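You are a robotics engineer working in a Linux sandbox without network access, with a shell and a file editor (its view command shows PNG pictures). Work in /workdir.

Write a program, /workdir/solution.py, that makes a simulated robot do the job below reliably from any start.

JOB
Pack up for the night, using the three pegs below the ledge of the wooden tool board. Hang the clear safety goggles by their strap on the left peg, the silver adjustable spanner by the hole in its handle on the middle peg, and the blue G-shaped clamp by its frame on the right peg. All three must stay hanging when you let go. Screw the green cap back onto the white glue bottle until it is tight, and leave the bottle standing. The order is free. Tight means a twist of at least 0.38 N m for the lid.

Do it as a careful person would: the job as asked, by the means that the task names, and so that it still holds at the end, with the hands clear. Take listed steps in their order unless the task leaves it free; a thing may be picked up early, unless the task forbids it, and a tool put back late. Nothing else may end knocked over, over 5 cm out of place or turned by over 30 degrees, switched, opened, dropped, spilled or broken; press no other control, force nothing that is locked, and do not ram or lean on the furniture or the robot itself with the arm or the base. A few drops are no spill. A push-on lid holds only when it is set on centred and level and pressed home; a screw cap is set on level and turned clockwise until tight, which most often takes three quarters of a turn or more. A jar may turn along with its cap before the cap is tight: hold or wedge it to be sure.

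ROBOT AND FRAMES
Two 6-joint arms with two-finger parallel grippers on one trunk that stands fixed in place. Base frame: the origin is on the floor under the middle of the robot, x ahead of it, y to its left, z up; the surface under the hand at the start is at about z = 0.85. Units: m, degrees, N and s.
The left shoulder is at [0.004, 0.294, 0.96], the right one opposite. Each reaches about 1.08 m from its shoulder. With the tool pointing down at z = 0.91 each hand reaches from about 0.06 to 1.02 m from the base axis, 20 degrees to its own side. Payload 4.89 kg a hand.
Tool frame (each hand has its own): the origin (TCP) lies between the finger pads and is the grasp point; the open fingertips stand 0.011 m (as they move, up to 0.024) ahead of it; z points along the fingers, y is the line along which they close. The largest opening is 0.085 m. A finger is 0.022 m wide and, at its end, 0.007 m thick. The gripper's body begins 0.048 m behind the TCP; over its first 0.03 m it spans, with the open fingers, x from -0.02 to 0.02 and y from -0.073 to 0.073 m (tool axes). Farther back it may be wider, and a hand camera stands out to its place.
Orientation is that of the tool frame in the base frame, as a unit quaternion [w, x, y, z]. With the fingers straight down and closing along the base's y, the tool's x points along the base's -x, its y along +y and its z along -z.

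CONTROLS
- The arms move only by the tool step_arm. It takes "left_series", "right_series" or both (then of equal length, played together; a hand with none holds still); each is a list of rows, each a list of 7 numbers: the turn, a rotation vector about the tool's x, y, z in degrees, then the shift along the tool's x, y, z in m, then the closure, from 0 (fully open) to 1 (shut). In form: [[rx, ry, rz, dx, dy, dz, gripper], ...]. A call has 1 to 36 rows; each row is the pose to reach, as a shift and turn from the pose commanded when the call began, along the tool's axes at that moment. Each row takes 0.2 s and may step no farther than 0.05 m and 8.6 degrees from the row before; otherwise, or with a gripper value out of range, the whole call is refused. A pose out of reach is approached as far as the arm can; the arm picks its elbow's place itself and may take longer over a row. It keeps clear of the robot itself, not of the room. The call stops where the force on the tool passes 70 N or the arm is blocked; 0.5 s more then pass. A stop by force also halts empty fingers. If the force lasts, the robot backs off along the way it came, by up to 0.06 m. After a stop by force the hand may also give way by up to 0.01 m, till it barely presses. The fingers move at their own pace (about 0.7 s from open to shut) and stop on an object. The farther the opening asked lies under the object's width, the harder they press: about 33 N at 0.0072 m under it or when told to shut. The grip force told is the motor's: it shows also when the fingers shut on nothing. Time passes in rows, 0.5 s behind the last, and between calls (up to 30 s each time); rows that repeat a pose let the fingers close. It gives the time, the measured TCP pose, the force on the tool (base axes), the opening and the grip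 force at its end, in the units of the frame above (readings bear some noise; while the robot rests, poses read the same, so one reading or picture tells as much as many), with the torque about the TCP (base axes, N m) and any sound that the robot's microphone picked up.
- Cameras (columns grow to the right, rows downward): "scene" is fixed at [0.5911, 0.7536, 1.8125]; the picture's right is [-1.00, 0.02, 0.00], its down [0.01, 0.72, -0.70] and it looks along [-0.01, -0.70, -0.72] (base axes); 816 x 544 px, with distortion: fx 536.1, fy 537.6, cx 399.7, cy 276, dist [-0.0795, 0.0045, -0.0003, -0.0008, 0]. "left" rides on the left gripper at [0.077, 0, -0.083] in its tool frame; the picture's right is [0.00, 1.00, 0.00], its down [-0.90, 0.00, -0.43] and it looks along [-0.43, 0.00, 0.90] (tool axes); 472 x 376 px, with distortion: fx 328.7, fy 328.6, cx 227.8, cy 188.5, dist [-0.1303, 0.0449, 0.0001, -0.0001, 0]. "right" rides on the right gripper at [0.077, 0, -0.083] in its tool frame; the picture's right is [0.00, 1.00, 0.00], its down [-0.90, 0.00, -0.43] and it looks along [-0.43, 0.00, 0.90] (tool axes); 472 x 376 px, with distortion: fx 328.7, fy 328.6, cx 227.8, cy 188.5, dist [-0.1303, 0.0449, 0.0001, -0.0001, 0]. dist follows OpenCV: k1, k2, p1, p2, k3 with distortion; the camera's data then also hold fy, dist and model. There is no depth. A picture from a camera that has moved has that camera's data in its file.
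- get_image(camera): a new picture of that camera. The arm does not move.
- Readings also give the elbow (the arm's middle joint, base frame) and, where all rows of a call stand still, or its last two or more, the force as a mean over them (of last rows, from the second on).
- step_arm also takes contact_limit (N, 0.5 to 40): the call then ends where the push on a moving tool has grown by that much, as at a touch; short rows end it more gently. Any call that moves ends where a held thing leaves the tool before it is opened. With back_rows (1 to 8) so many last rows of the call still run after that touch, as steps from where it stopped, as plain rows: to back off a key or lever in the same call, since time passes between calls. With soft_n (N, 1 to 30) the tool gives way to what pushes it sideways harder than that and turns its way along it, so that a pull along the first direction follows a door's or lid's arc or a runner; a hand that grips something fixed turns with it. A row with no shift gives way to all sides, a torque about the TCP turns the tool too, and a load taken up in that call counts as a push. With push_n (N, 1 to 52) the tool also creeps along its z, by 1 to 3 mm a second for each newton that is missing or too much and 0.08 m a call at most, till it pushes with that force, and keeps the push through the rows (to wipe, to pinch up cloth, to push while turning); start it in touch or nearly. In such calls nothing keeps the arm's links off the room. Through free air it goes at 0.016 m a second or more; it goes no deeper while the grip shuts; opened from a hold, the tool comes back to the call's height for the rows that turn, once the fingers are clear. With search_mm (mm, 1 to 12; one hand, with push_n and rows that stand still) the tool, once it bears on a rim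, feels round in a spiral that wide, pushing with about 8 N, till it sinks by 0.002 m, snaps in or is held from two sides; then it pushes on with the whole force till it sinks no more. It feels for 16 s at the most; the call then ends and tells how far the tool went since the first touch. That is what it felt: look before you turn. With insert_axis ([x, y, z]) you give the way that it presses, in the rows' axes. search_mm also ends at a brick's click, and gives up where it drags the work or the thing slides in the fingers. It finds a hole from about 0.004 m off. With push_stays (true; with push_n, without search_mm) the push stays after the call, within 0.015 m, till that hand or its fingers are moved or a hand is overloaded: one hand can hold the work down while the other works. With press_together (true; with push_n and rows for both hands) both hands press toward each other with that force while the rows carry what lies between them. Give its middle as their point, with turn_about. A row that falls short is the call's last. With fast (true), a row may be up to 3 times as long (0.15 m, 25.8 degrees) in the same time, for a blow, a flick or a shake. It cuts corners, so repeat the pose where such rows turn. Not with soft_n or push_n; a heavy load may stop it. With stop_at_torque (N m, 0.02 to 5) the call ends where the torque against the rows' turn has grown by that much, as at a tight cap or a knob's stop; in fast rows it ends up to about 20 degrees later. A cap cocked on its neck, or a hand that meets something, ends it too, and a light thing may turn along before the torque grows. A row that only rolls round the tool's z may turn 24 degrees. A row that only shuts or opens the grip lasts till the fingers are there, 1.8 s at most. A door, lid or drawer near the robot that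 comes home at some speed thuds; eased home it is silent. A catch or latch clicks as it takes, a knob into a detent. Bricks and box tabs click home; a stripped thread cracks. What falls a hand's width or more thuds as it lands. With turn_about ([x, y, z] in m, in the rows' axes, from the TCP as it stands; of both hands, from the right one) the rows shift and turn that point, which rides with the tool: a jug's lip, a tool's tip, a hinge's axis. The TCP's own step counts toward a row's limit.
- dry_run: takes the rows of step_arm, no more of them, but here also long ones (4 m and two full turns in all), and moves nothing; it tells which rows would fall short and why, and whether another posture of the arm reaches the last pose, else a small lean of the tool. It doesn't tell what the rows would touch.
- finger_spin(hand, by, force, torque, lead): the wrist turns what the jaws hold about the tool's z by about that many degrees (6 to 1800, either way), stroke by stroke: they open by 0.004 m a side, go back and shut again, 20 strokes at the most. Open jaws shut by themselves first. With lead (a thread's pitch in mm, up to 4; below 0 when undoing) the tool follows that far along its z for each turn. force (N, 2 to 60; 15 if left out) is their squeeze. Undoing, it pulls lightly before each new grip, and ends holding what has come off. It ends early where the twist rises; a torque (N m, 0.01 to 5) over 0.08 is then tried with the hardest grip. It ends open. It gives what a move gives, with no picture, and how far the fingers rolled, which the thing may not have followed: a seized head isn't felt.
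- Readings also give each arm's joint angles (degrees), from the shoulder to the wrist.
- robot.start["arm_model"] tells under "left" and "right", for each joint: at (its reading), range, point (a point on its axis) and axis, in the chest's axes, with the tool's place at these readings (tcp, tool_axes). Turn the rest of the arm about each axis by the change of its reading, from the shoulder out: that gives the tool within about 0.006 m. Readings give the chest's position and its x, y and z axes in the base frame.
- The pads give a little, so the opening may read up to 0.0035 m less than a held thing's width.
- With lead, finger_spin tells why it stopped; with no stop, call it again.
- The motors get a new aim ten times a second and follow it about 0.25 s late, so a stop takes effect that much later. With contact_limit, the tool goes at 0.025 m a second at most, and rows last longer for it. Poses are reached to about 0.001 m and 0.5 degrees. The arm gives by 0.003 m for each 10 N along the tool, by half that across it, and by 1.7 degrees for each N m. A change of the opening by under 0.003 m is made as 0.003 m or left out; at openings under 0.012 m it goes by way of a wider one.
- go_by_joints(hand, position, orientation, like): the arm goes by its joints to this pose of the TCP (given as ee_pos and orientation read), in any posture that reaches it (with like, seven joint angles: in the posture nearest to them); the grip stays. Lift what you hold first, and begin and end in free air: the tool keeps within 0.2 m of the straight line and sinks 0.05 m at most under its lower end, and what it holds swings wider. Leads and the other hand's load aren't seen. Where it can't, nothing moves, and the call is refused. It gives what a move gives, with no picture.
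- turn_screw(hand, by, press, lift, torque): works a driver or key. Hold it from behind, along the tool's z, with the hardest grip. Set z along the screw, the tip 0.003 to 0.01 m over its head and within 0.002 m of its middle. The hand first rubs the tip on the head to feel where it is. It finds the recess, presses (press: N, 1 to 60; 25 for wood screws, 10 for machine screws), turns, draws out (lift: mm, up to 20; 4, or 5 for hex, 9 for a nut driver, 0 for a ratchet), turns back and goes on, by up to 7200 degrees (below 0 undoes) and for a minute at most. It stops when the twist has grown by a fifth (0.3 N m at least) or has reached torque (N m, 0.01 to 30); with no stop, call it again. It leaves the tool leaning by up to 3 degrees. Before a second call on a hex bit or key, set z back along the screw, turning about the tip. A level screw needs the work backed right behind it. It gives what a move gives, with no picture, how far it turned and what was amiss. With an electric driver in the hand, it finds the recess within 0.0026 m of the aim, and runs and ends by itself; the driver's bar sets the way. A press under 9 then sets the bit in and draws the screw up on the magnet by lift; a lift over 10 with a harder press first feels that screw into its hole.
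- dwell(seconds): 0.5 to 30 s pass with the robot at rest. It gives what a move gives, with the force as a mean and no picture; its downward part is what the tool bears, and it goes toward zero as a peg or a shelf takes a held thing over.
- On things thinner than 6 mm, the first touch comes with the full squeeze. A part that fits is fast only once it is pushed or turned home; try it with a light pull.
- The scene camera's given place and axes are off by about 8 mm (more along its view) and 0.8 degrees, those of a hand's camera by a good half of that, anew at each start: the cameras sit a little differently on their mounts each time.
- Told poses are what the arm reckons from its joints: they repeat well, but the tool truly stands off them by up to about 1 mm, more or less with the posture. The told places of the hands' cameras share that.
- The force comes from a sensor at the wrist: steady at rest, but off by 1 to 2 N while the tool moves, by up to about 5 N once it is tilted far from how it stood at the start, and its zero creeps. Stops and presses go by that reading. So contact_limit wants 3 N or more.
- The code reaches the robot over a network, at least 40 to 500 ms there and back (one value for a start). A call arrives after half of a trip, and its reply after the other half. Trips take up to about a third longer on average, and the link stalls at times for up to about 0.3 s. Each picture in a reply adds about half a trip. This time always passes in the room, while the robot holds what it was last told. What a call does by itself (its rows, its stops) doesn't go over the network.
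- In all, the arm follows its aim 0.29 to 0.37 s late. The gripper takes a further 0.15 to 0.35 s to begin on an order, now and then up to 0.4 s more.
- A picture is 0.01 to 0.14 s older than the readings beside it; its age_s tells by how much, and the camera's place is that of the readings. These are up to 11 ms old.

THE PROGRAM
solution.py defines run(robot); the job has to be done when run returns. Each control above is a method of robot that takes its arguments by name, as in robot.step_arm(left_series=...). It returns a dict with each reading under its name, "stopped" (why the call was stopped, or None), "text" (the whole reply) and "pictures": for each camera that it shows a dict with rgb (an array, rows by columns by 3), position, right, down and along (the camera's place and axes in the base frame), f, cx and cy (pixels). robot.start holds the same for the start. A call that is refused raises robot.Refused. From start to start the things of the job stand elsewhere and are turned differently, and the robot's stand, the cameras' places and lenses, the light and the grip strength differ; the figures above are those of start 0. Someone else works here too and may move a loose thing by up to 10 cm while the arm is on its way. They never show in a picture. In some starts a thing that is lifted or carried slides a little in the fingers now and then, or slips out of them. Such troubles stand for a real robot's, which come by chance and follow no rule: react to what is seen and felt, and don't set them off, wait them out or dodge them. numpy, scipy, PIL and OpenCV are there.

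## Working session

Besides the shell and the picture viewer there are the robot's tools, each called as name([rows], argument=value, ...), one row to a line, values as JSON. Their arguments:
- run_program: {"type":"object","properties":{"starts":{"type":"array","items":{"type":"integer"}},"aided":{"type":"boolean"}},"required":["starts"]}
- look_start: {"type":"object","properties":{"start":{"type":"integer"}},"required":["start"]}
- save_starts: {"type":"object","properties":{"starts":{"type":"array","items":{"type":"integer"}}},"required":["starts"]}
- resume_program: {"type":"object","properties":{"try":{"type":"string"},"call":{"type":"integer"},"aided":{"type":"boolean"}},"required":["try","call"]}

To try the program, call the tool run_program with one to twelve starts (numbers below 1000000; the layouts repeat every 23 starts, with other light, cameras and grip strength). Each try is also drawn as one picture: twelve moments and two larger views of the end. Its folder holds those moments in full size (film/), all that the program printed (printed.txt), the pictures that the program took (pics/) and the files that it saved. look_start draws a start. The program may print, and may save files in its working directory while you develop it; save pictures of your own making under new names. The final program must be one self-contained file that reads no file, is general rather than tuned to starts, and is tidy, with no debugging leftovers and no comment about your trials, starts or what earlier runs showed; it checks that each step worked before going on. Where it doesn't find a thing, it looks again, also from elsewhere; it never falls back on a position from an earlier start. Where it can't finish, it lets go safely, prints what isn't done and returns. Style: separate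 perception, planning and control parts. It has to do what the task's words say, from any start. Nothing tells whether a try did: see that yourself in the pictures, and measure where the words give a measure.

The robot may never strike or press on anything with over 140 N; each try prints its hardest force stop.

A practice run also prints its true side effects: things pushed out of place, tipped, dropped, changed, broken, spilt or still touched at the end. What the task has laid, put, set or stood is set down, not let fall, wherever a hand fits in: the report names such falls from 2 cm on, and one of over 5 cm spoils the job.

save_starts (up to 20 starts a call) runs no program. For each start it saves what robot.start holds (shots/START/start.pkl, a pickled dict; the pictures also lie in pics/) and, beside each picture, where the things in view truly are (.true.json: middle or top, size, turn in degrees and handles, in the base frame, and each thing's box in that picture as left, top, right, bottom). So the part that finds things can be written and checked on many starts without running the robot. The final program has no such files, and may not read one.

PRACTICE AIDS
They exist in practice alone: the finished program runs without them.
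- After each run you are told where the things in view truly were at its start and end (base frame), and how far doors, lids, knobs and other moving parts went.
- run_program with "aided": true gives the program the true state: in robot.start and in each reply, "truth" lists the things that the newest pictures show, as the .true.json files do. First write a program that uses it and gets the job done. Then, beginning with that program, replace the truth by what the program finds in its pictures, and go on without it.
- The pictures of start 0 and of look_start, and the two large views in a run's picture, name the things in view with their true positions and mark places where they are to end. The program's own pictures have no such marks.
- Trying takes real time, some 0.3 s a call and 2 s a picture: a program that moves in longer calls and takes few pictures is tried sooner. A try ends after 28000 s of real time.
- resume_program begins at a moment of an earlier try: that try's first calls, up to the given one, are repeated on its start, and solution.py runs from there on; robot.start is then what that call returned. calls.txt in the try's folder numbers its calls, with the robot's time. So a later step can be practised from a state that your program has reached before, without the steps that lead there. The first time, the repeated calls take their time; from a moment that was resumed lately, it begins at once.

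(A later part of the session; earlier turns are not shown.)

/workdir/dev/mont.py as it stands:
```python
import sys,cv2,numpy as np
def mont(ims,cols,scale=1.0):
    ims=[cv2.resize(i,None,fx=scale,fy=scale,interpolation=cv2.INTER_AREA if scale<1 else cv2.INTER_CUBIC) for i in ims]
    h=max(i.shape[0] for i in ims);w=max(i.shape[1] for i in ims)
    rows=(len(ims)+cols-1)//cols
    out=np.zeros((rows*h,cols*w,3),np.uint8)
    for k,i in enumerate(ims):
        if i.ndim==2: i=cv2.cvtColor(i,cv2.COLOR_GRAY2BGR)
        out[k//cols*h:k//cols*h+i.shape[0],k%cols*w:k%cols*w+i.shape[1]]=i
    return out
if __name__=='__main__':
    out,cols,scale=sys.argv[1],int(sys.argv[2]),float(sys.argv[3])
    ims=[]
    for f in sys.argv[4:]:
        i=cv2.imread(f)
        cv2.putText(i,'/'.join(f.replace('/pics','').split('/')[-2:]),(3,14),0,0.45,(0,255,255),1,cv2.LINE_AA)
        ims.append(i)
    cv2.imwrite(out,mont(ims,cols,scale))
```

```bash
cd /workdir; cat > dev/base.py <<'E'
import pickle, time
import numpy as np, cv2
from scipy.spatial.transform import Rotation as Ro
np.set_printoptions(precision=4,suppress=True,linewidth=200)
X,Y,Z=np.eye(3)
def unit(v):
    v=np.asarray(v,float); return v/np.linalg.norm(v)
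def rot(axis,deg): return cv2.Rodrigues(unit(axis)*np.radians(deg))[0]
def rotvec(R): return Ro.from_matrix(R).as_rotvec()
def pose(R,p):
    T=np.eye(4);T[:3,:3]=R;T[:3,3]=p;return T
def inv(T): return pose(T[:3,:3].T,-T[:3,:3].T@T[:3,3])
def frame(z,x,p):
    z=unit(z);y=unit(np.cross(z,x));return pose(np.c_[np.cross(y,z),y,z],p)
def blend(A,B,t):
    return pose(A[:3,:3]@cv2.Rodrigues(rotvec(A[:3,:3].T@B[:3,:3])*t)[0],A[:3,3]+(B[:3,3]-A[:3,3])*t)
class Kin:
    def __init__(s,start,hand):
        m=start['arm_model'][hand];k=[0,1,3,4,5,6]
        C=np.array(start['chest axes']).T;c=np.array(start['chest position'])
        s.at=np.array(m['at'])[k];s.lim=np.array(m['range'])[k]
        s.pt=np.array(m['point'])[k]@C.T+c;s.ax=np.array([unit(a) for a in np.array(m['axis'])[k]@C.T])
        s.T0=pose(Ro.from_matrix(C@np.array(m['tool_axes']).T).as_matrix(),C@m['tcp']+c)
    def chain(s,q):
        R=np.eye(3);t=np.zeros(3);P=[];A=[]
        for p,a,d in zip(s.pt,s.ax,np.radians(q-s.at)):
            P.append(R@p+t);A.append(R@a)
            r=cv2.Rodrigues(a*d)[0];t=t+R@(p-r@p);R=R@r
        return pose(R,t)@s.T0,np.array(P),np.array(A)
    def fk(s,q): return s.chain(q)[0]
    def ik(s,T,q,n=60):
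        q=np.array(q,float)
        for i in range(n):
            F,P,A=s.chain(q)
            e=np.r_[T[:3,3]-F[:3,3],0.3*cv2.Rodrigues(T[:3,:3]@F[:3,:3].T)[0].ravel()]
            if np.linalg.norm(e)<1e-4: return q
            J=np.r_[np.cross(A,F[:3,3]-P).T,0.3*A.T]
            d=J.T@np.linalg.solve(J@J.T+1e-5*np.eye(6),e)
            q=q+np.degrees(d)*min(1,0.3/np.abs(d).max())
        return None
    def allik(s,T,n=60):
        rs=np.random.default_rng(0);out=[]
        for i in range(n):
            q=s.ik(T,rs.uniform(s.lim[:,0],s.lim[:,1]))
            if q is None: continue
            mid=s.lim.mean(1);q=(q-mid+180)%360-180+mid
            if q[2]>0 and q[1]>-95 and not any(np.abs(q-o).max()<2 for o in out): out.append(q)
        return out
E
cat > dev/t1.py <<'E'
from base import *
st=pickle.load(open('../shots/0/start.pkl','rb'))
for h,y in (('left',0.05),('right',-0.05),('right',-0.2)):
    K=Kin(st,h)
    for name,T in (('camtop',frame(X,Z,[0.95,y,1.16])),('camtop tilt',frame([1,0,-.3],Z,[0.95,y,1.16])),('down camout',frame(-Z,X,[0.4,y,0.87])),('down cam y',frame(-Z,Y,[0.4,y,0.87]))):
        print(h,name)
        for q in K.allik(T): print('   ',q.round(0),K.chain(q)[1][2:].round(2).tolist())
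E
cd dev; python3 t1.py
```

```text
left camtop
    [  19.   58.   50.  198.  109. -180.] [[0.4, 0.29, 1.18], [0.75, 0.17, 1.06], [0.71, 0.05, 1.06], [0.81, 0.05, 1.16]]
    [-140.  -81.   28.  217.   50.    0.] [[0.39, 0.15, 1.03], [0.63, -0.05, 1.26], [0.71, 0.05, 1.26], [0.81, 0.05, 1.16]]
    [  19.   54.   28.   -8. -109.    0.] [[0.38, 0.3, 1.21], [0.75, 0.17, 1.26], [0.71, 0.05, 1.26], [0.81, 0.05, 1.16]]
left camtop tilt
    [  19.   51.   52.  176.  108. -174.] [[0.37, 0.3, 1.23], [0.73, 0.18, 1.13], [0.69, 0.06, 1.13], [0.81, 0.05, 1.2]]
left down camout
    [  32.   13.  119.  132.   90. -148.] [[0.14, 0.36, 1.37], [0.38, 0.21, 1.11], [0.32, 0.1, 1.11], [0.4, 0.05, 1.01]]
    [ 32.  35.  85. -60. -90.  32.] [[0.26, 0.28, 1.31], [0.55, 0.1, 1.11], [0.48, -0.0, 1.11], [0.4, 0.05, 1.01]]
    [-117.  -13.  241.   48.  -90. -117.] [[0.11, 0.34, 1.37], [0.24, 0.08, 1.11], [0.35, 0.14, 1.11], [0.4, 0.05, 1.01]]
left down cam y
    [ 32.  13. 119. 132.  90. -58.] [[0.14, 0.36, 1.37], [0.38, 0.21, 1.11], [0.32, 0.1, 1.11], [0.4, 0.05, 1.01]]
    [ 32.  35.  85. -60. -90. 122.] [[0.26, 0.28, 1.31], [0.55, 0.1, 1.11], [0.48, -0.0, 1.11], [0.4, 0.05, 1.01]]
    [-117.  -13.  241.   48.  -90.  -27.] [[0.11, 0.34, 1.37], [0.24, 0.08, 1.11], [0.35, 0.14, 1.11], [0.4, 0.05, 1.01]]
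right camtop
    [  19.   58.   50.  198.  109. -180.] [[0.4, -0.29, 1.18], [0.75, -0.17, 1.06], [0.71, -0.05, 1.06], [0.81, -0.05, 1.16]]
    [-140.  -81.   28.  217.   50.    0.] [[0.39, -0.16, 1.03], [0.63, 0.05, 1.26], [0.71, -0.05, 1.26], [0.81, -0.05, 1.16]]
    [  19.   54.   28.   -8. -109.    0.] [[0.38, -0.3, 1.21], [0.75, -0.17, 1.26], [0.71, -0.05, 1.26], [0.81, -0.05, 1.16]]
right camtop tilt
    [  19.   51.   52.  176.  108. -174.] [[0.37, -0.3, 1.23], [0.73, -0.18, 1.13], [0.69, -0.06, 1.13], [0.81, -0.05, 1.2]]
right down camout
    [  32.   13.  119.  132.   90. -148.] [[0.14, -0.36, 1.37], [0.38, -0.21, 1.11], [0.32, -0.1, 1.11], [0.4, -0.05, 1.01]]
    [ 32.  35.  85. -60. -90.  32.] [[0.26, -0.28, 1.31], [0.55, -0.1, 1.11], [0.48, 0.0, 1.11], [0.4, -0.05, 1.01]]
    [-117.  -13.  241.   48.  -90. -117.] [[0.11, -0.34, 1.37], [0.24, -0.08, 1.11], [0.35, -0.14, 1.11], [0.4, -0.05, 1.01]]
right down cam y
    [ 32.  13. 119. 132.  90. 122.] [[0.14, -0.36, 1.37], [0.38, -0.21, 1.11], [0.32, -0.1, 1.11], [0.4, -0.05, 1.01]]
    [ 32.  35.  85. -60. -90. -58.] [[0.26, -0.28, 1.31], [0.55, -0.1, 1.11], [0.48, 0.0, 1.11], [0.4, -0.05, 1.01]]
    [ 32. 124. 241.   5.  90. 122.] [[0.35, -0.23, 0.72], [0.38, -0.21, 1.11], [0.32, -0.1, 1.11], [0.4, -0.05, 1.01]]
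    [-117.  -13.  241.   48.  -90.  153.] [[0.11, -0.34, 1.37], [0.24, -0.08, 1.11], [0.35, -0.14, 1.11], [0.4, -0.05, 1.01]]
right camtop
    [-150.  -91.   52.  231.   60.    0.] [[0.43, -0.21, 0.95], [0.64, -0.09, 1.26], [0.71, -0.2, 1.26], [0.81, -0.2, 1.16]]
    [   7.   49.   68.  207.   97. -180.] [[0.38, -0.37, 1.24], [0.72, -0.33, 1.06], [0.71, -0.2, 1.06], [0.81, -0.2, 1.16]]
    [  7.  41.  52.   3. -97.   0.] [[0.34, -0.38, 1.28], [0.72, -0.33, 1.26], [0.71, -0.2, 1.26], [0.81, -0.2, 1.16]]
right camtop tilt
    [-150.  -74.   23.  238.   62.    9.] [[0.42, -0.22, 1.08], [0.68, -0.07, 1.32], [0.75, -0.18, 1.32], [0.81, -0.2, 1.2]]
    [   7.   42.   69.  184.   97. -178.] [[0.34, -0.38, 1.27], [0.71, -0.33, 1.13], [0.69, -0.2, 1.13], [0.81, -0.2, 1.2]]
    [  7.  51.  25. -31. -97.   2.] [[0.39, -0.37, 1.23], [0.76, -0.32, 1.33], [0.75, -0.2, 1.33], [0.81, -0.2, 1.2]]
right down camout
    [  14.    0.  134.  134.   90. -166.] [[0.06, -0.41, 1.39], [0.33, -0.35, 1.11], [0.3, -0.22, 1.11], [0.4, -0.2, 1.01]]
    [ 14.  24. 104. -53. -90.  14.] [[0.22, -0.37, 1.35], [0.53, -0.3, 1.11], [0.5, -0.18, 1.11], [0.4, -0.2, 1.01]]
    [-128.   -0.  226.   46.  -90. -128.] [[0.07, -0.42, 1.39], [0.24, -0.2, 1.11], [0.34, -0.28, 1.11], [0.4, -0.2, 1.01]]
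    [  14.  123.  226.  -11.   90. -166.] [[0.4, -0.33, 0.73], [0.33, -0.35, 1.11], [0.3, -0.22, 1.11], [0.4, -0.2, 1.01]]
right down cam y
    [ 14.   0. 134. 134.  90. 104.] [[0.06, -0.41, 1.39], [0.33, -0.35, 1.11], [0.3, -0.22, 1.11], [0.4, -0.2, 1.01]]
    [ 14.  24. 104. -53. -90. -76.] [[0.22, -0.37, 1.35], [0.53, -0.3, 1.11], [0.5, -0.18, 1.11], [0.4, -0.2, 1.01]]
    [ 14. 123. 226. -11.  90. 104.] [[0.4, -0.33, 0.73], [0.33, -0.35, 1.11], [0.3, -0.22, 1.11], [0.4, -0.2, 1.01]]
    [-128.   -0.  226.   46.  -90.  142.] [[0.07, -0.42, 1.39], [0.24, -0.2, 1.11], [0.34, -0.28, 1.11], [0.4, -0.2, 1.01]]
```

```bash
cd /workdir; cat > dev/arm0.py <<'E'
class Arm:
    def __init__(s,robot,hand):
        s.r=robot;s.h=hand;s.K=Kin(robot.start,hand);s.grip=0.0;s.take(robot.start)
    def take(s,r):
        s.last=r;q=r[s.h+'_orientation']
        s.T=pose(Ro.from_quat([q[1],q[2],q[3],q[0]]).as_matrix(),r[s.h+'_ee_pos'])
        s.q=np.array(r[s.h+'_joint angles'])[[0,1,3,4,5,6]]
        s.F=np.array(r[s.h+'_ft_force']);s.gap=r[s.h+'_finger_gap']
        return r
    def play(s,Ts,**kw):
        while Ts:
            rows=[];I=inv(s.T)
            for T in Ts[:36]:
                D=I@T;rv=np.degrees(rotvec(D[:3,:3]))
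                if np.linalg.norm(rv)>170: break
                rows.append([*map(float,rv),*map(float,D[:3,3]),s.grip])
            Ts=Ts[len(rows):]
            r=s.take(s.r.step_arm(**{s.h+'_series':rows},**kw))
            if r['stopped']: print('STOP',r['stopped']);return r
        return r
    def dense(s,A,B,dp,da):
        n=int(np.ceil(max(np.linalg.norm(A[:3,3]-B[:3,3])/dp,np.degrees(np.linalg.norm(rotvec(A[:3,:3].T@B[:3,:3])))/da,1)))
        return [blend(A,B,(i+1)/n) for i in range(n)]
    def move(s,*Ts,dp=0.04,da=7.5,**kw):
        out=[];A=s.T
        for B in Ts: out+=s.dense(A,B,dp,da);A=B
        return s.play(out,**kw)
    def joints(s,q,dp=0.04,da=7.5):
        q0=s.q;n=1
        while True:
            Ts=[s.K.fk(q0+(q-q0)*i/n) for i in range(n+1)]
            if all(len(s.dense(a,b,dp,da))==1 for a,b in zip(Ts,Ts[1:])): break
            n+=1
        return s.play(Ts[1:])
    def goto(s,T,j7=None):
        q=s.K.ik(T,np.r_[s.q[:5],s.q[5] if j7 is None else j7])
        assert q is not None
        if abs(q[5])>175: q[5]-=360*np.sign(q[5])
        print(s.h,'goto',q.round(0))
        s.joints(q);return s.move(T)
    def setgrip(s,g):
        s.grip=g;return s.play([s.T])
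    def snap(s,name,cam=None):
        r=s.take(s.r.get_image(camera=cam or s.h))
        pickle.dump(r,open(name+'.pkl','wb'));return r
E
cat > dev/e1.py <<'E'
def run(robot):
    L=Arm(robot,'left');R=Arm(robot,'right')
    r=L.snap('a0');print(r.keys(),r['text'])
    r=L.move(L.T@pose(np.eye(3),[0,0,0.01]));print(r.keys(),r['text'],r['pictures'].keys())
    # goggles closeups
    def look(A,name,target,d,along,xdir,j7=None):
        # camera looks along `along` at target from distance d
        C=frame(along,xdir,np.array(target)-d*unit(along))
        Tc=frame([-0.43,0,0.903],[1,0,0],[0.077,0,-0.083])
        T=C@inv(Tc);A.goto(T,j7);A.snap(name);print(name,A.T[:3,3],A.q,A.F)
    look(L,'g1',[0.344,0.216,0.87],0.28,-Z,-X)
    look(L,'g2',[0.344,0.216,0.88],0.28,[0,-1,-1],Y*-1)
    look(L,'s1',[0.34,-0.013,0.86],0.26,[0,0,-1],-X)
    look(L,'s2',[0.26,0.0,0.86],0.15,[0.2,0,-1],-X)
    L.move(frame(-Z,-X,[0.4,0.3,1.2]))
    look(R,'c1',[0.372,-0.392,0.86],0.3,-Z,-X)
    look(R,'k1',[0.33,-0.15,0.86],0.17,[0.3,0,-1],-X)
    R.move(frame(-Z,-X,[0.4,-0.25,1.2]))
    look(R,'b1',[0.439,-0.282,1.018],0.17,[0.3,0,-1],-X)
    R.move(frame(-Z,-X,[0.4,-0.35,1.3]))
    L.goto(frame(X,rot(X,10)@Z,[0.72,0.2,1.2]),-170);L.snap('p1');print(L.q)
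    L.move(frame(X,rot(X,10)@Z,[0.85,0.3,1.2]));L.snap('p2');print(L.q)
    L.move(frame(X,rot(X,10)@Z,[0.88,0.24,1.2]));L.snap('p3');print(L.q)
    L.move(frame(X,rot(X,10)@Z,[0.88,0.08,1.2]));L.snap('p4');print(L.q)
    L.snap('sc','scene')
E
cat dev/base.py dev/arm0.py dev/e1.py > solution.py; cd dev; python3 -c "
from base import *
st=pickle.load(open('../shots/0/start.pkl','rb'))
K=Kin(st,'left')
for a in (10,-10): print(K.ik(frame(X,rot(X,a)@Z,[0.72,0.2,1.2]),np.array([19,58,50,198,109,-170.])))
"
```

```text
[  11.2534   21.44    109.2461  220.69    101.2583 -189.9967]
[  11.2534   21.44    109.2461  220.69    101.2583 -169.9967]
```

```bash
cd /workdir; sed -i 's/rot(X,10)/rot(X,-10)/g' dev/e1.py; cat dev/base.py dev/arm0.py dev/e1.py > solution.py
```

```text
(no output)
```

run_program(starts=[0], aided=true)

```text
start 0: the program crashed; ended at 1 s after 1 calls; force stops 0; side effects: none; picture: runs/004_start0/film.png
truly, at the start (base frame, m): g clamp middle [0.372, -0.392, 0.863], turned -3.0 degrees; right peg top [1.01, -0.2, 1.229], turned -90.0 degrees; adjustable spanner middle [0.34, -0.013, 0.858], turned -9.0 degrees; middle peg top [1.01, 0.05, 1.229], turned -90.0 degrees; safety goggles middle [0.344, 0.216, 0.887], turned -92.0 degrees; left peg top [1.01, 0.3, 1.229], turned -90.0 degrees; glue bottle middle [0.439, -0.282, 0.934], turned -25.0 degrees; lid middle [0.33, -0.15, 0.858], turned -90.0 degrees
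truly, at the end (base frame, m): g clamp middle [0.372, -0.392, 0.863], turned -3.0 degrees; right peg top [1.01, -0.2, 1.229], turned -90.0 degrees; adjustable spanner middle [0.34, -0.013, 0.858], turned -9.0 degrees; middle peg top [1.01, 0.05, 1.229], turned -90.0 degrees; safety goggles middle [0.344, 0.216, 0.887], turned -92.0 degrees; left peg top [1.01, 0.3, 1.229], turned -90.0 degrees; glue bottle middle [0.439, -0.282, 0.934], turned -25.0 degrees; lid middle [0.33, -0.15, 0.858], turned -90.0 degrees
Traceback (most recent call last):
  File "solution.py", line 96, in run
    r=L.snap('a0');print(r.keys(),r['text'])
  File "solution.py", line 92, in snap
    r=s.take(s.r.get_image(camera=cam or s.h))
  File "solution.py", line 53, in take
    s.last=r;q=r[s.h+'_orientation']
               ~^^^^^^^^^^^^^^^^^^^^
KeyError: 'left_orientation'
```

```bash
cd /workdir; python3 - <<'E'
s=open('dev/arm0.py').read()
s=s.replace("r=s.take(s.r.get_image(camera=cam or s.h))\n        pickle.dump(r,","r=s.r.get_image(camera=cam or s.h);r['T']=s.T;r['q']=s.q;r['hand']=s.h\n        pickle.dump(r,")
open('dev/arm0.py','w').write(s)
E
cat dev/base.py dev/arm0.py dev/e1.py > solution.py
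```

```text
(no output)
```

run_program(starts=[0], aided=true)

```text
start 0: the program ran to its end; ended at 62 s after 37 calls; force stops 0; side effects: none; picture: runs/005_start0/film.png
truly, at the start (base frame, m): g clamp middle [0.372, -0.392, 0.863], turned -3.0 degrees; right peg top [1.01, -0.2, 1.229], turned -90.0 degrees; adjustable spanner middle [0.34, -0.013, 0.858], turned -9.0 degrees; middle peg top [1.01, 0.05, 1.229], turned -90.0 degrees; safety goggles middle [0.344, 0.216, 0.887], turned -92.0 degrees; left peg top [1.01, 0.3, 1.229], turned -90.0 degrees; glue bottle middle [0.439, -0.282, 0.934], turned -25.0 degrees; lid middle [0.33, -0.15, 0.858], turned -90.0 degrees
truly, at the end (base frame, m): g clamp middle [0.372, -0.392, 0.863], turned -3.0 degrees; right peg top [1.01, -0.2, 1.229], turned -90.0 degrees; adjustable spanner middle [0.34, -0.013, 0.858], turned -9.0 degrees; middle peg top [1.01, 0.05, 1.229], turned -90.0 degrees; safety goggles middle [0.344, 0.216, 0.887], turned -92.0 degrees; left peg top [1.01, 0.3, 1.229], turned -90.0 degrees; glue bottle middle [0.439, -0.282, 0.934], turned -25.0 degrees; spring clamp middle [1.02, -0.037, 1.372], turned -90.0 degrees; spirit level middle [0.998, 0.3, 1.386], turned -89.0 degrees; wax tin lid middle [0.92, -0.04, 0.881], turned -90.0 degrees; rubber stamp middle [0.97, 0.15, 0.889], turned -102.0 degrees; index card middle [0.85, 0.15, 0.851], turned -87.0 degrees; ink pad middle [0.98, 0.065, 0.856], turned -6.0 degrees; wax tin middle [0.92, -0.04, 0.867], turned -90.0 degrees; felt polishing block middle [0.75, -0.02, 0.871], turned -57.0 degrees; sanding block middle [0.73, 0.15, 0.865], turned -73.0 degrees
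truly, parts that move: right dowel slides from 0 (shut) to 14 (open) mm: 0 at the start, 0 to 0 on the way, 0 at the end; left dowel slides from 0 (shut) to 14 (open) mm: 0 at the start, 0 to 0 on the way, 0 at the end; middle bench drawer slides from 0 (shut) to 360 (open) mm: 0 at the start, 0 to 0 on the way, 0 at the end
dict_keys(['stopped', 'text', 'taken', 'truth', 'pictures', 'T', 'q', 'hand']) taken
dict_keys(['stopped', 'text', 'time_s', 'left_ee_pos', 'left_orientation', 'left_ft_force', 'left_moment', 'left_finger_gap', 'left_grip_force', 'left_joint angles', 'left_elbow', 'right_ee_pos', 'right_orientation', 'right_ft_force', 'right_moment', 'right_finger_gap', 'right_grip_force', 'right_joint angles', 'right_elbow', "left joints allow a turn about the tool's z of", 'chest position', 'chest axes', 'truth', 'pictures']) time_s: 1.8
left_ee_pos: [0.3615, 0.1403, 1.2893]
left_orientation: [0.0, 0.001, 1.0, 0.0]
left_ft_force: [0.9, -0.6, 0.8]
left_moment: [0.09, 0.1, -0.01]
left_finger_gap: 0.0853
left_grip_force: 0.1
left_joint angles: [23.8, -9.8, 0.0, 76.9, 67.1, 90.0, 23.7]
left_elbow: [-0.0088, 0.443, 1.3791]
right_ee_pos: [0.3573, -0.1511, 1.2989]
right_orientation: [0.0, 0.0, 1.0, 0.0]
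right_ft_force: [-0.1, -0.1, 0.0]
right_moment: [0.01, -0.02, 0.0]
right_finger_gap: 0.0853
right_grip_force: 0.1
right_joint angles: [22.6, -10.7, 0.0, 76.1, 65.4, 90.0, 22.6]
right_elbow: [-0.0148, -0.4443, 1.3779]
left joints allow a turn about the tool's z of: [190.0, -150.0]
chest position: [0.0, -0.0001, 0.96]
chest axes: [[1.0, 0.0, 0.0], [0.0, 1.0, 0.0], [0.0, 0.0, 1.0]] dict_keys([])
left goto [  9.  -3. 105.  77.  86.   8.]
g1 [0.3783 0.2158 1.0424] [  9.1  -3.3 105.2  76.6  85.9   8.4] [ 0.2 -0.9  0.5]
left goto [-55.  -7. 133.  60.  57.  13.]
g2 [0.3444 0.3618 0.9781] [-54.7  -7.4 133.4  59.7  57.1  13.1] [-1.3  0.   0.6]
left goto [33. 16. 89. 83. 76. 31.]
s1 [ 0.3745 -0.0129  1.0122] [33.  15.8 89.2 83.1 76.2 30.1] [0.6 0.2 0.4]
left goto [ 41.   9. 115. 113.  81.  40.]
s2 [ 0.2844 -0.0004  0.9075] [ 40.7   8.8 115.1 113.3  80.9  39.6] [ 0.1 -0.1  0.7]
right goto [-14.  -6. 107.  75.  96. -12.]
c1 [ 0.4062 -0.3924  1.0518] [-13.6  -6.1 106.4  75.5  96.1 -12.3] [0.1 1.3 0. ]
right goto [ 21.  -5. 126. 113.  87.  21.]
k1 [ 0.3452 -0.1508  0.9292] [ 21.2  -5.  125.8 112.4  86.7  21.1] [ 0.3  0.3 -0.1]
right goto [  1.  -8. 104.  87.  90.   1.]
b1 [ 0.4544 -0.2821  1.0872] [  0.6  -7.7 103.5  87.2  90.    0.7] [-0.2  0.6  0.1]
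left goto [  11.   21.  109.  221.  101. -170.]
[  11.2   21.5  109.2  220.7  101.2 -170.2]
[  -1.4   31.4   93.1  214.4   88.6 -169.7]
[   4.6   36.6   84.1  210.6   94.7 -170.2]
[  18.9   44.7   69.7  204.6  108.7 -169.8]
```

```bash
cd /workdir; ls runs/005_start0 runs/005_start0/pics runs/005_start0/film; head -5 runs/005_start0/calls.txt | cut -c1-200; python3 dev/mont.py v/a.png 4 1 runs/005_start0/pics/*_{left,right}.png
```

```text
runs/005_start0:
a0.pkl
b1.pkl
c1.pkl
calls.txt
film
film.png
g1.pkl
g2.pkl
k1.pkl
p1.pkl
p2.pkl
p3.pkl
p4.pkl
pics
printed.txt
s1.pkl
s2.pkl
sc.pkl
solution.py

runs/005_start0/film:
00_0s.png
01_6s.png
02_11s.png
03_17s.png
04_22s.png
05_29s.png
06_40s.png
07_51s.png
08_56s.png
09_61s.png
10_62s.png
11_62s.png

runs/005_start0/pics:
000_left.json
000_left.png
000_right.json
000_right.png
000_scene.json
000_scene.png
001_left.json
001_left.png
006_left.json
006_left.png
010_left.json
010_left.png
014_left.json
014_left.png
018_left.json
018_left.png
023_right.json
023_right.png
027_right.json
027_right.png
032_right.json
032_right.png
038_left.json
038_left.png
041_left.json
041_left.png
043_left.json
043_left.png
045_left.json
045_left.png
047_scene.json
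047_scene.png
1 0.3 s get_image
2 1.8 s step_arm
3 4.3 s step_arm
4 5.6 s step_arm
5 6.0 s get_image
```

View /workdir/v/a.png

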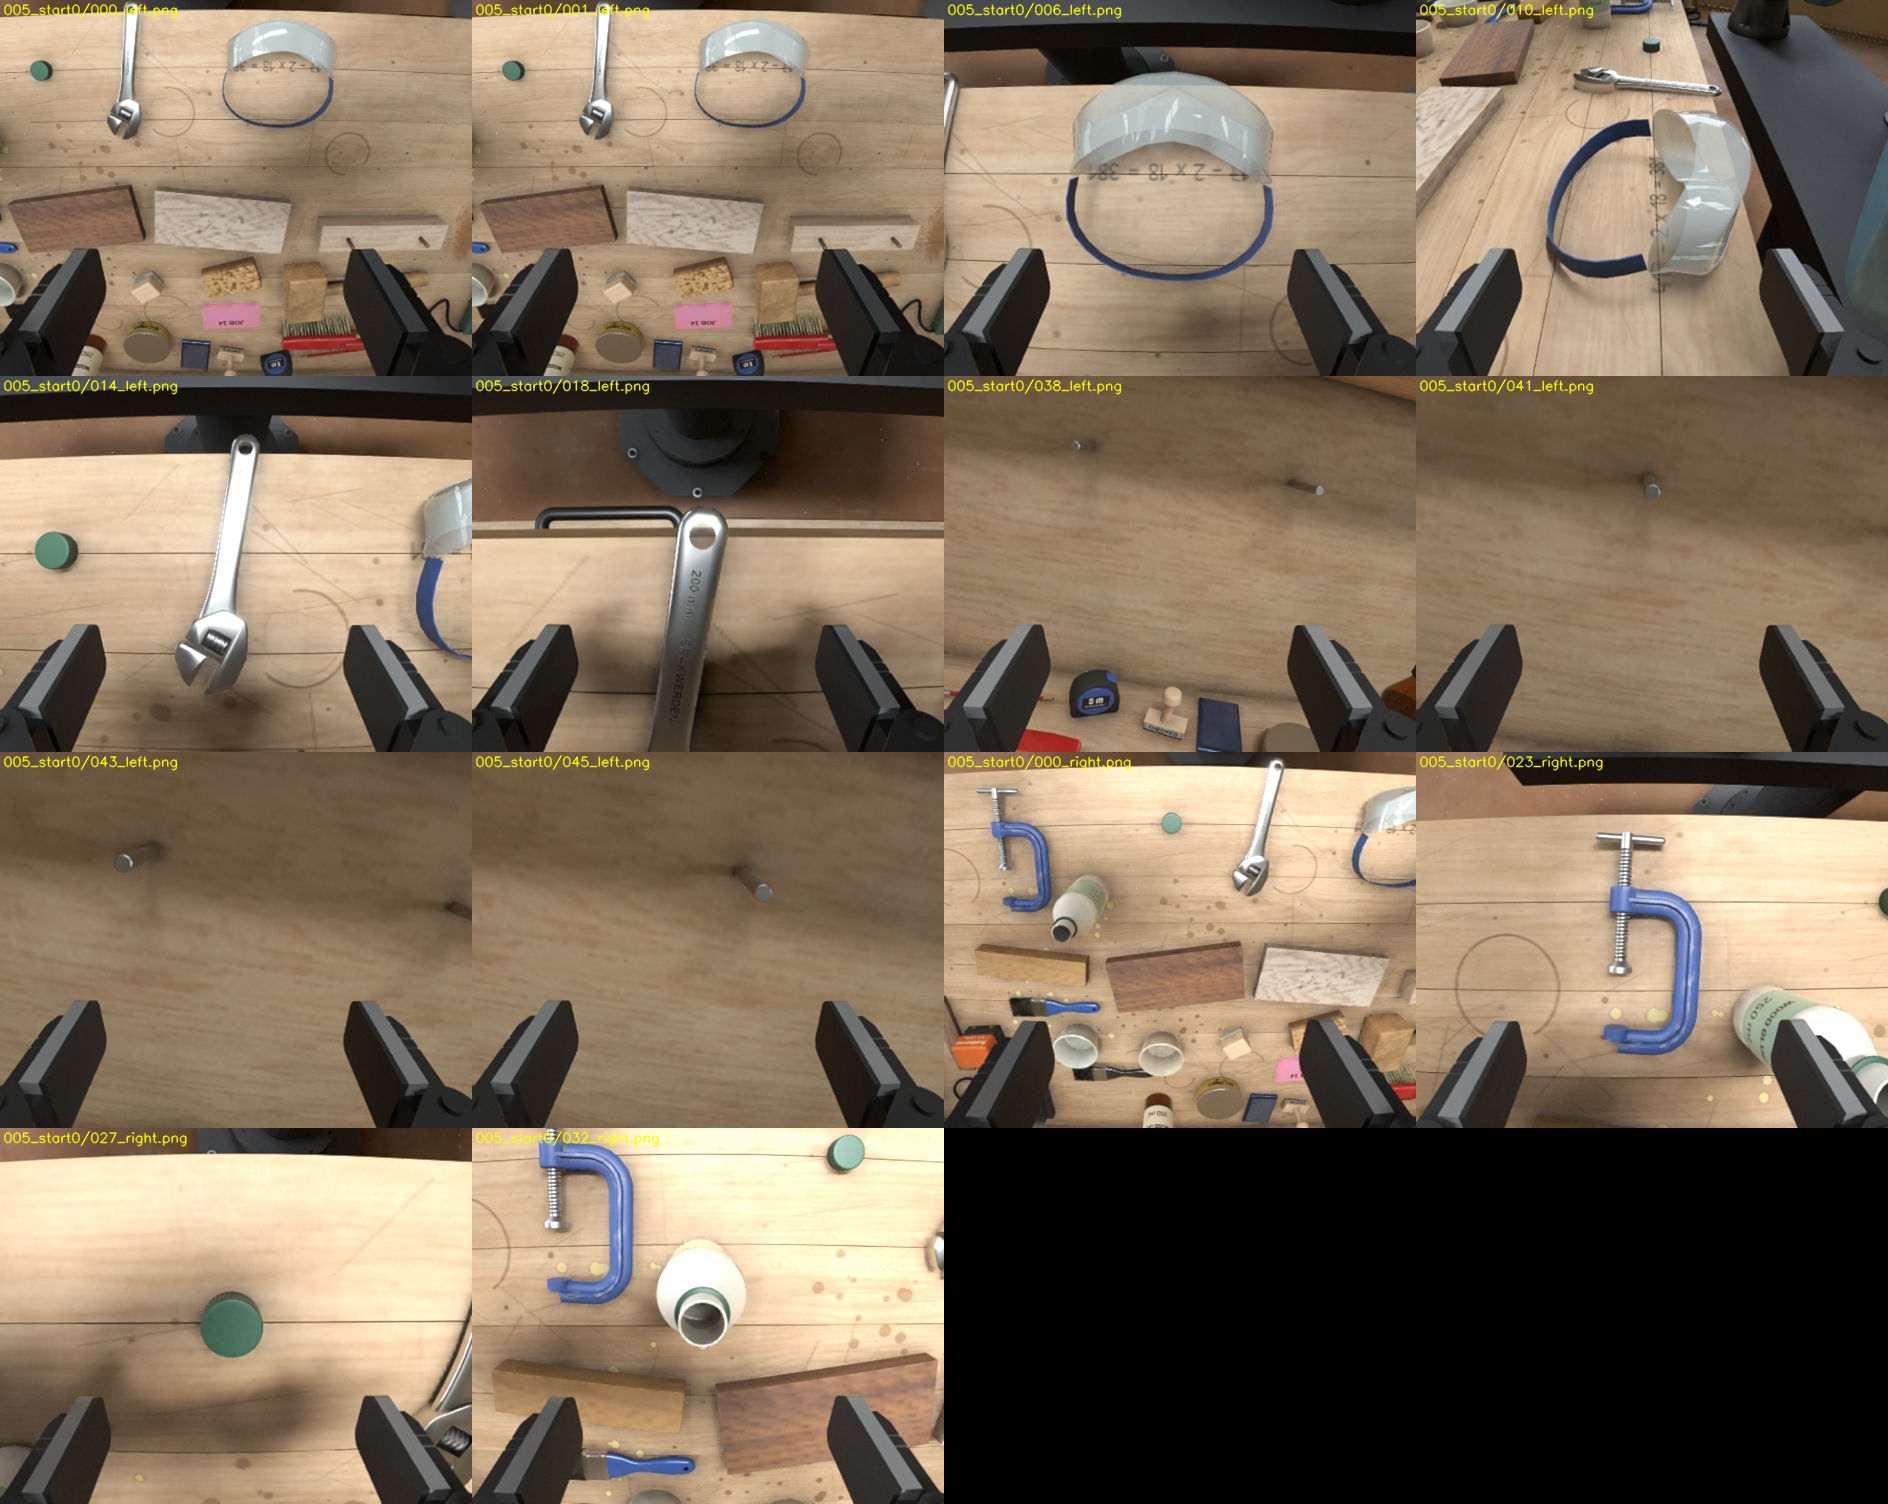

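View /workdir/runs/005_start0/film.png

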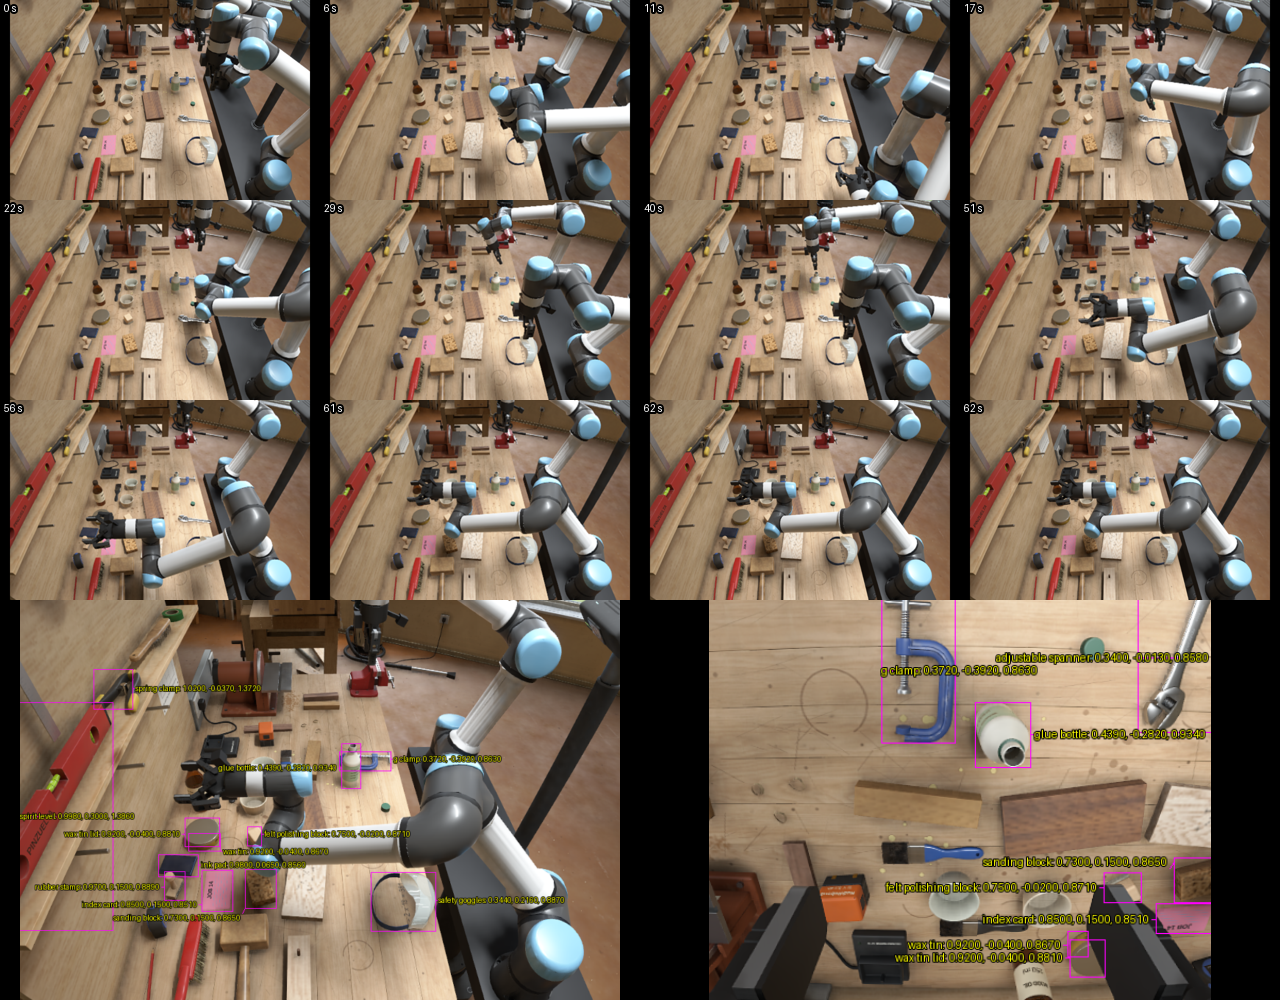

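```bash
cd /workdir; cat > dev/vis0.py <<'E'
from scipy.optimize import least_squares
class View:
    def __init__(s,pic,fix=None):
        s.rgb=pic['rgb'];s.K=np.array([[pic['f'],0,pic['cx']],[0,pic['fy'],pic['cy']],[0,0,1.]]);s.dist=np.array(pic['dist'],float)
        s.told=pose(Ro.from_matrix(np.c_[pic['right'],pic['down'],pic['along']]).as_matrix(),pic['position'])
        s.fix=np.eye(4) if fix is None else fix
    @property
    def T(s): return s.told@s.fix
    def norm(s,px):
        u=cv2.undistortPointsIter(np.asarray(px,float).reshape(-1,1,2),s.K,s.dist,None,None,(3,20,1e-6)).reshape(-1,2)
        return np.c_[u,np.ones(len(u))]
    def rays(s,px):
        d=s.norm(px)@s.T[:3,:3].T;return d/np.linalg.norm(d,axis=1,keepdims=True)
    def proj(s,P):
        T=s.T;c=(np.asarray(P,float)-T[:3,3])@T[:3,:3];u=c[...,:2]/c[...,2:];r=(u*u).sum(-1,keepdims=True)
        return u*(1+s.dist[0]*r+s.dist[1]*r*r)*[s.K[0,0],s.K[1,1]]+s.K[:2,2]
    def onplane(s,px,z,n=Z):
        d=s.rays(px);o=s.T[:3,3];return o+d*((z-o@n)/(d@n))[:,None]
def tri(vs,pxs):
    A=np.zeros((3,3));b=np.zeros(3)
    for v,p in zip(vs,pxs):
        d=v.rays([p])[0];M=np.eye(3)-np.outer(d,d);A+=M;b+=M@v.T[:3,3]
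    P=np.linalg.solve(A,b);return P,[float(np.linalg.norm(v.proj(P)-p).round(1)) for v,p in zip(vs,pxs)]
def ortho(v,O,u,w,size,res):
    a,b=np.meshgrid(np.arange(size[0])*res,np.arange(size[1])*res)
    m=v.proj(np.array(O)+a[...,None]*u+b[...,None]*w).astype(np.float32)
    return cv2.remap(v.rgb,m[...,0],m[...,1],cv2.INTER_CUBIC)
def pairs(views):
    sift=cv2.SIFT_create(1500,contrastThreshold=0.015);F=[]
    for v in views:
        g=cv2.cvtColor(v.rgb,cv2.COLOR_RGB2GRAY);k,d=sift.detectAndCompute(g,None)
        F.append((v.norm(np.array([p.pt for p in k])-0.25),d))
    out=[]
    for i in range(len(views)):
        for j in range(i):
            m=[a for a,b in cv2.BFMatcher().knnMatch(F[i][1],F[j][1],k=2) if a.distance<0.75*b.distance]
            if m: out.append((i,j,F[i][0][[a.queryIdx for a in m]],F[j][0][[a.trainIdx for a in m]]))
    return out
def calib(views,P=None):
    P=P or pairs(views)
    def mk(x): return pose(cv2.Rodrigues(x[3:6])[0],x[:3])
    def res(x,P):
        D=mk(x);Ts=[v.told@D for v in views];r=[]
        for i,j,a,b in P:
            A=a@Ts[i][:3,:3].T;B=b@Ts[j][:3,:3].T;t=Ts[i][:3,3]-Ts[j][:3,3]
            n1=np.cross(t,A);n2=np.cross(t,B)
            r.append(329*(n1*B).sum(1)/np.sqrt((n1**2).sum(1)+(n2**2).sum(1)+1e-12))
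        return r
    x=np.zeros(6)
    P=[p for p in P if np.linalg.norm(views[p[0]].told[:3,3]-views[p[1]].told[:3,3])>0.02]
    for thr in (15,4,1.5):
        Q=[(i,j,a[np.abs(r)<thr],b[np.abs(r)<thr]) for (i,j,a,b),r in zip(P,res(x,P))]
        Q=[q for q in Q if len(q[2])>=8]
        o=least_squares(lambda x:np.r_[np.concatenate(res(x,Q)),x[:3]/0.005*.5,x[3:]/0.008*.5],x,loss='soft_l1',f_scale=thr/4,x_scale=0.005);x=o.x
    sd=np.sqrt(np.diag(np.linalg.inv(o.jac.T@o.jac)))*np.std(o.fun)
    print('calib',x[:3]*1000,np.degrees(x[3:]),'sd',sd[:3]*1000,np.degrees(sd[3:]),'n',len(o.fun),'rms',np.std(o.fun).round(2),[(q[0],q[1],len(q[2])) for q in Q])
    return mk(x)
E
cat > dev/t2.py <<'E'
exec(open('base.py').read());exec(open('vis0.py').read())
from mont import mont
D={n:pickle.load(open(f'../runs/005_start0/{n}.pkl','rb')) for n in 'a0 g1 g2 s1 s2 p1 p2 p3 p4 c1 k1 b1'.split()}
V={n:View(list(d['pictures'].values())[0]) for n,d in D.items()}
for n in V: 
    print(n,(inv(D[n]['T'])@V[n].told)[:3,3],np.degrees(rotvec((inv(D[n]['T'])@V[n].told)[:3,:3])))
st=pickle.load(open('../shots/0/start.pkl','rb'))
Ln='a0 g1 g2 s1 s2 p1 p2 p3 p4'.split()
f=calib([V[n] for n in Ln])
for n in Ln: V[n].fix=f
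ims=[]
for n,c in (('p1',(131,69)),('p1',(370,112)),('p2',(235,112)),('p3',(190,105)),('p4',(282,132)),('s2',(230,160))):
    x,y=c;ims.append(V[n].rgb[y-35:y+35,x-35:x+35,::-1])
cv2.imwrite('../v/a.png',mont(ims,3,7))
E
cd dev; python3 t2.py
```

```text
a0 [ 0.077  -0.0009 -0.0822] [-19.8947 -19.9703  88.3793]
g1 [ 0.0771 -0.0004 -0.0821] [-19.9668 -20.0238  88.3824]
g2 [ 0.0762  0.0005 -0.0827] [-20.0381 -19.875   88.3597]
s1 [ 0.0769 -0.0003 -0.0819] [-20.0736 -19.9887  88.379 ]
s2 [ 0.0768 -0.0002 -0.0823] [-19.9602 -20.0189  88.4197]
p1 [ 0.0761  0.0002 -0.0834] [-20.0988 -19.982   88.345 ]
p2 [ 0.0763  0.0002 -0.0836] [-19.9767 -19.9695  88.4262]
p3 [ 0.0761  0.0002 -0.0836] [-20.1626 -19.8835  88.4315]
p4 [ 0.0762  0.0004 -0.0832] [-20.1215 -20.0103  88.4643]
c1 [ 0.0782  0.0001 -0.0828] [-19.9389 -19.9555  88.4163]
k1 [ 0.0777 -0.0002 -0.083 ] [-19.9393 -19.8395  88.3745]
b1 [ 0.0784 -0.0002 -0.0829] [-20.0545 -19.937   88.3617]
calib [0.9115 1.4606 6.781 ] [ 0.1385  0.1463 -0.1677] sd [1.5077 1.5071 0.9638] [0.0838 0.0569 0.0311] n 377 rms 0.59 [(1, 0, 39), (2, 0, 9), (2, 1, 21), (3, 0, 23), (3, 1, 63), (6, 5, 39), (7, 5, 40), (7, 6, 48), (8, 5, 21), (8, 6, 27), (8, 7, 41)]
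```

View /workdir/v/a.png

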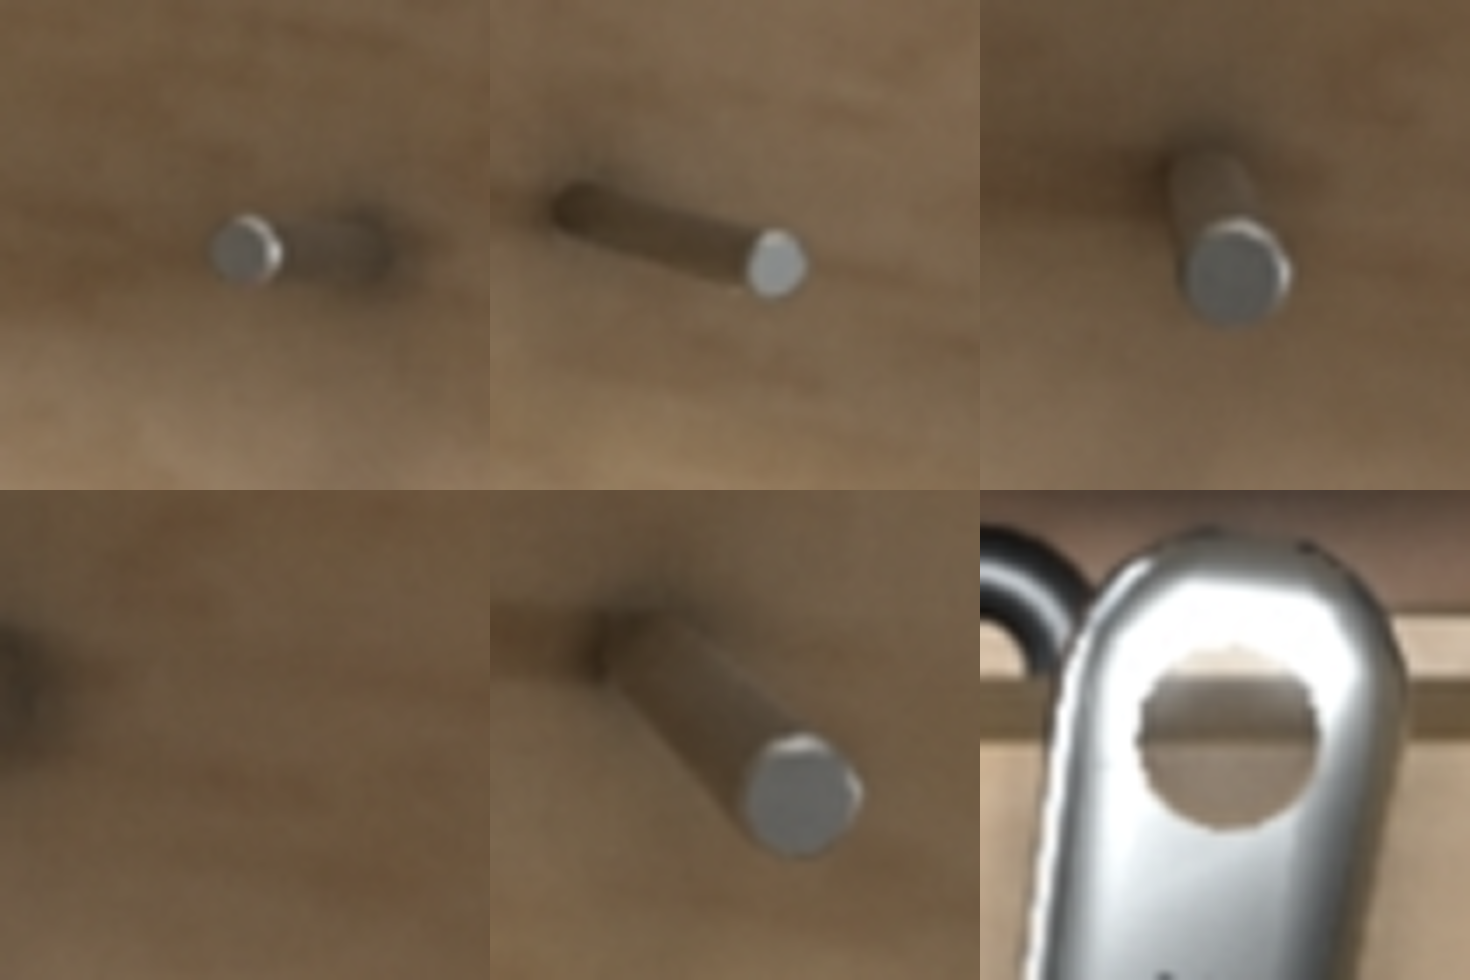

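```bash
cd /workdir; cat >> dev/t2.py <<'E'
def c(n,c0,x,y): return np.array([c0[0]-35+(x%490+.5)/7-.5,c0[1]-35+(y%490+.5)/7-.5])
print('left tip',tri([V['p1'],V['p2'],V['p3']],[c('p1',(131,69),247,250),c('p2',(235,112),1237,272),[179,110]]))
print('left root',tri([V['p1'],V['p2'],V['p3']],[c('p1',(131,69),365,250),c('p2',(235,112),1208,180),[207,99]]))
print('mid tip',tri([V['p1'],V['p4']],[c('p1',(370,112),777,262),c('p4',(282,132),803,795)]))
print('mid root',tri([V['p1'],V['p4']],[c('p1',(370,112),582,208),c('p4',(282,132),640,650)]))
P,_=tri([V['p1'],V['p4']],[c('p1',(370,112),777,262),c('p4',(282,132),803,795)])
print('peg dia',118/7/329*(inv(V['p4'].T)@np.r_[P,1])[2])
h=V['s2'].onplane([c('s2',(230,160),1137,738),c('s2',(230,160),1322,738),c('s2',(230,160),1230,645),c('s2',(230,160),1230,830)],0.857);print(h,np.linalg.norm(h[0]-h[1]),np.linalg.norm(h[2]-h[3]))
print(tri([V['s2'],V['s1'],V['g2']],[c('s2',(230,160),1230,738),[245,72],[300,91]]))
ims=[ortho(V['s1'],[0.22,-0.07,0.857],Y,X,(300,600),0.0004)[...,::-1],ortho(V['c1'],[0.26,-0.46,0.862],Y,X,(360,600),0.0004)[...,::-1],ortho(V['g1'],[0.24,0.12,0.885],Y,X,(500,600),0.0004)[...,::-1]]
cv2.imwrite('../v/a.png',np.hstack(ims))
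E
cd dev; python3 t2.py | tail -11
```

```text
calib [0.9115 1.4606 6.781 ] [ 0.1385  0.1463 -0.1677] sd [1.5077 1.5071 0.9638] [0.0838 0.0569 0.0311] n 377 rms 0.59 [(1, 0, 39), (2, 0, 9), (2, 1, 21), (3, 0, 23), (3, 1, 63), (6, 5, 39), (7, 5, 40), (7, 6, 48), (8, 5, 21), (8, 6, 27), (8, 7, 41)]
left tip (array([0.9805, 0.2892, 1.2266]), [11.0, 13.3, 34.6])
left root (array([1.0187, 0.2828, 1.2266]), [8.3, 22.9, 39.4])
mid tip (array([0.9722, 0.0475, 1.2269]), [0.1, 0.2])
mid root (array([1.0466, 0.0496, 1.2197]), [0.3, 0.5])
peg dia 0.009077658306518162
[[ 0.2485 -0.004   0.857 ]
 [ 0.2485  0.0075  0.857 ]
 [ 0.2427  0.0018  0.857 ]
 [ 0.2543  0.0018  0.857 ]] 0.011503468463887204 0.011557711976753458
(array([0.2461, 0.0023, 0.8527]), [6.5, 0.8, 2.5])
```

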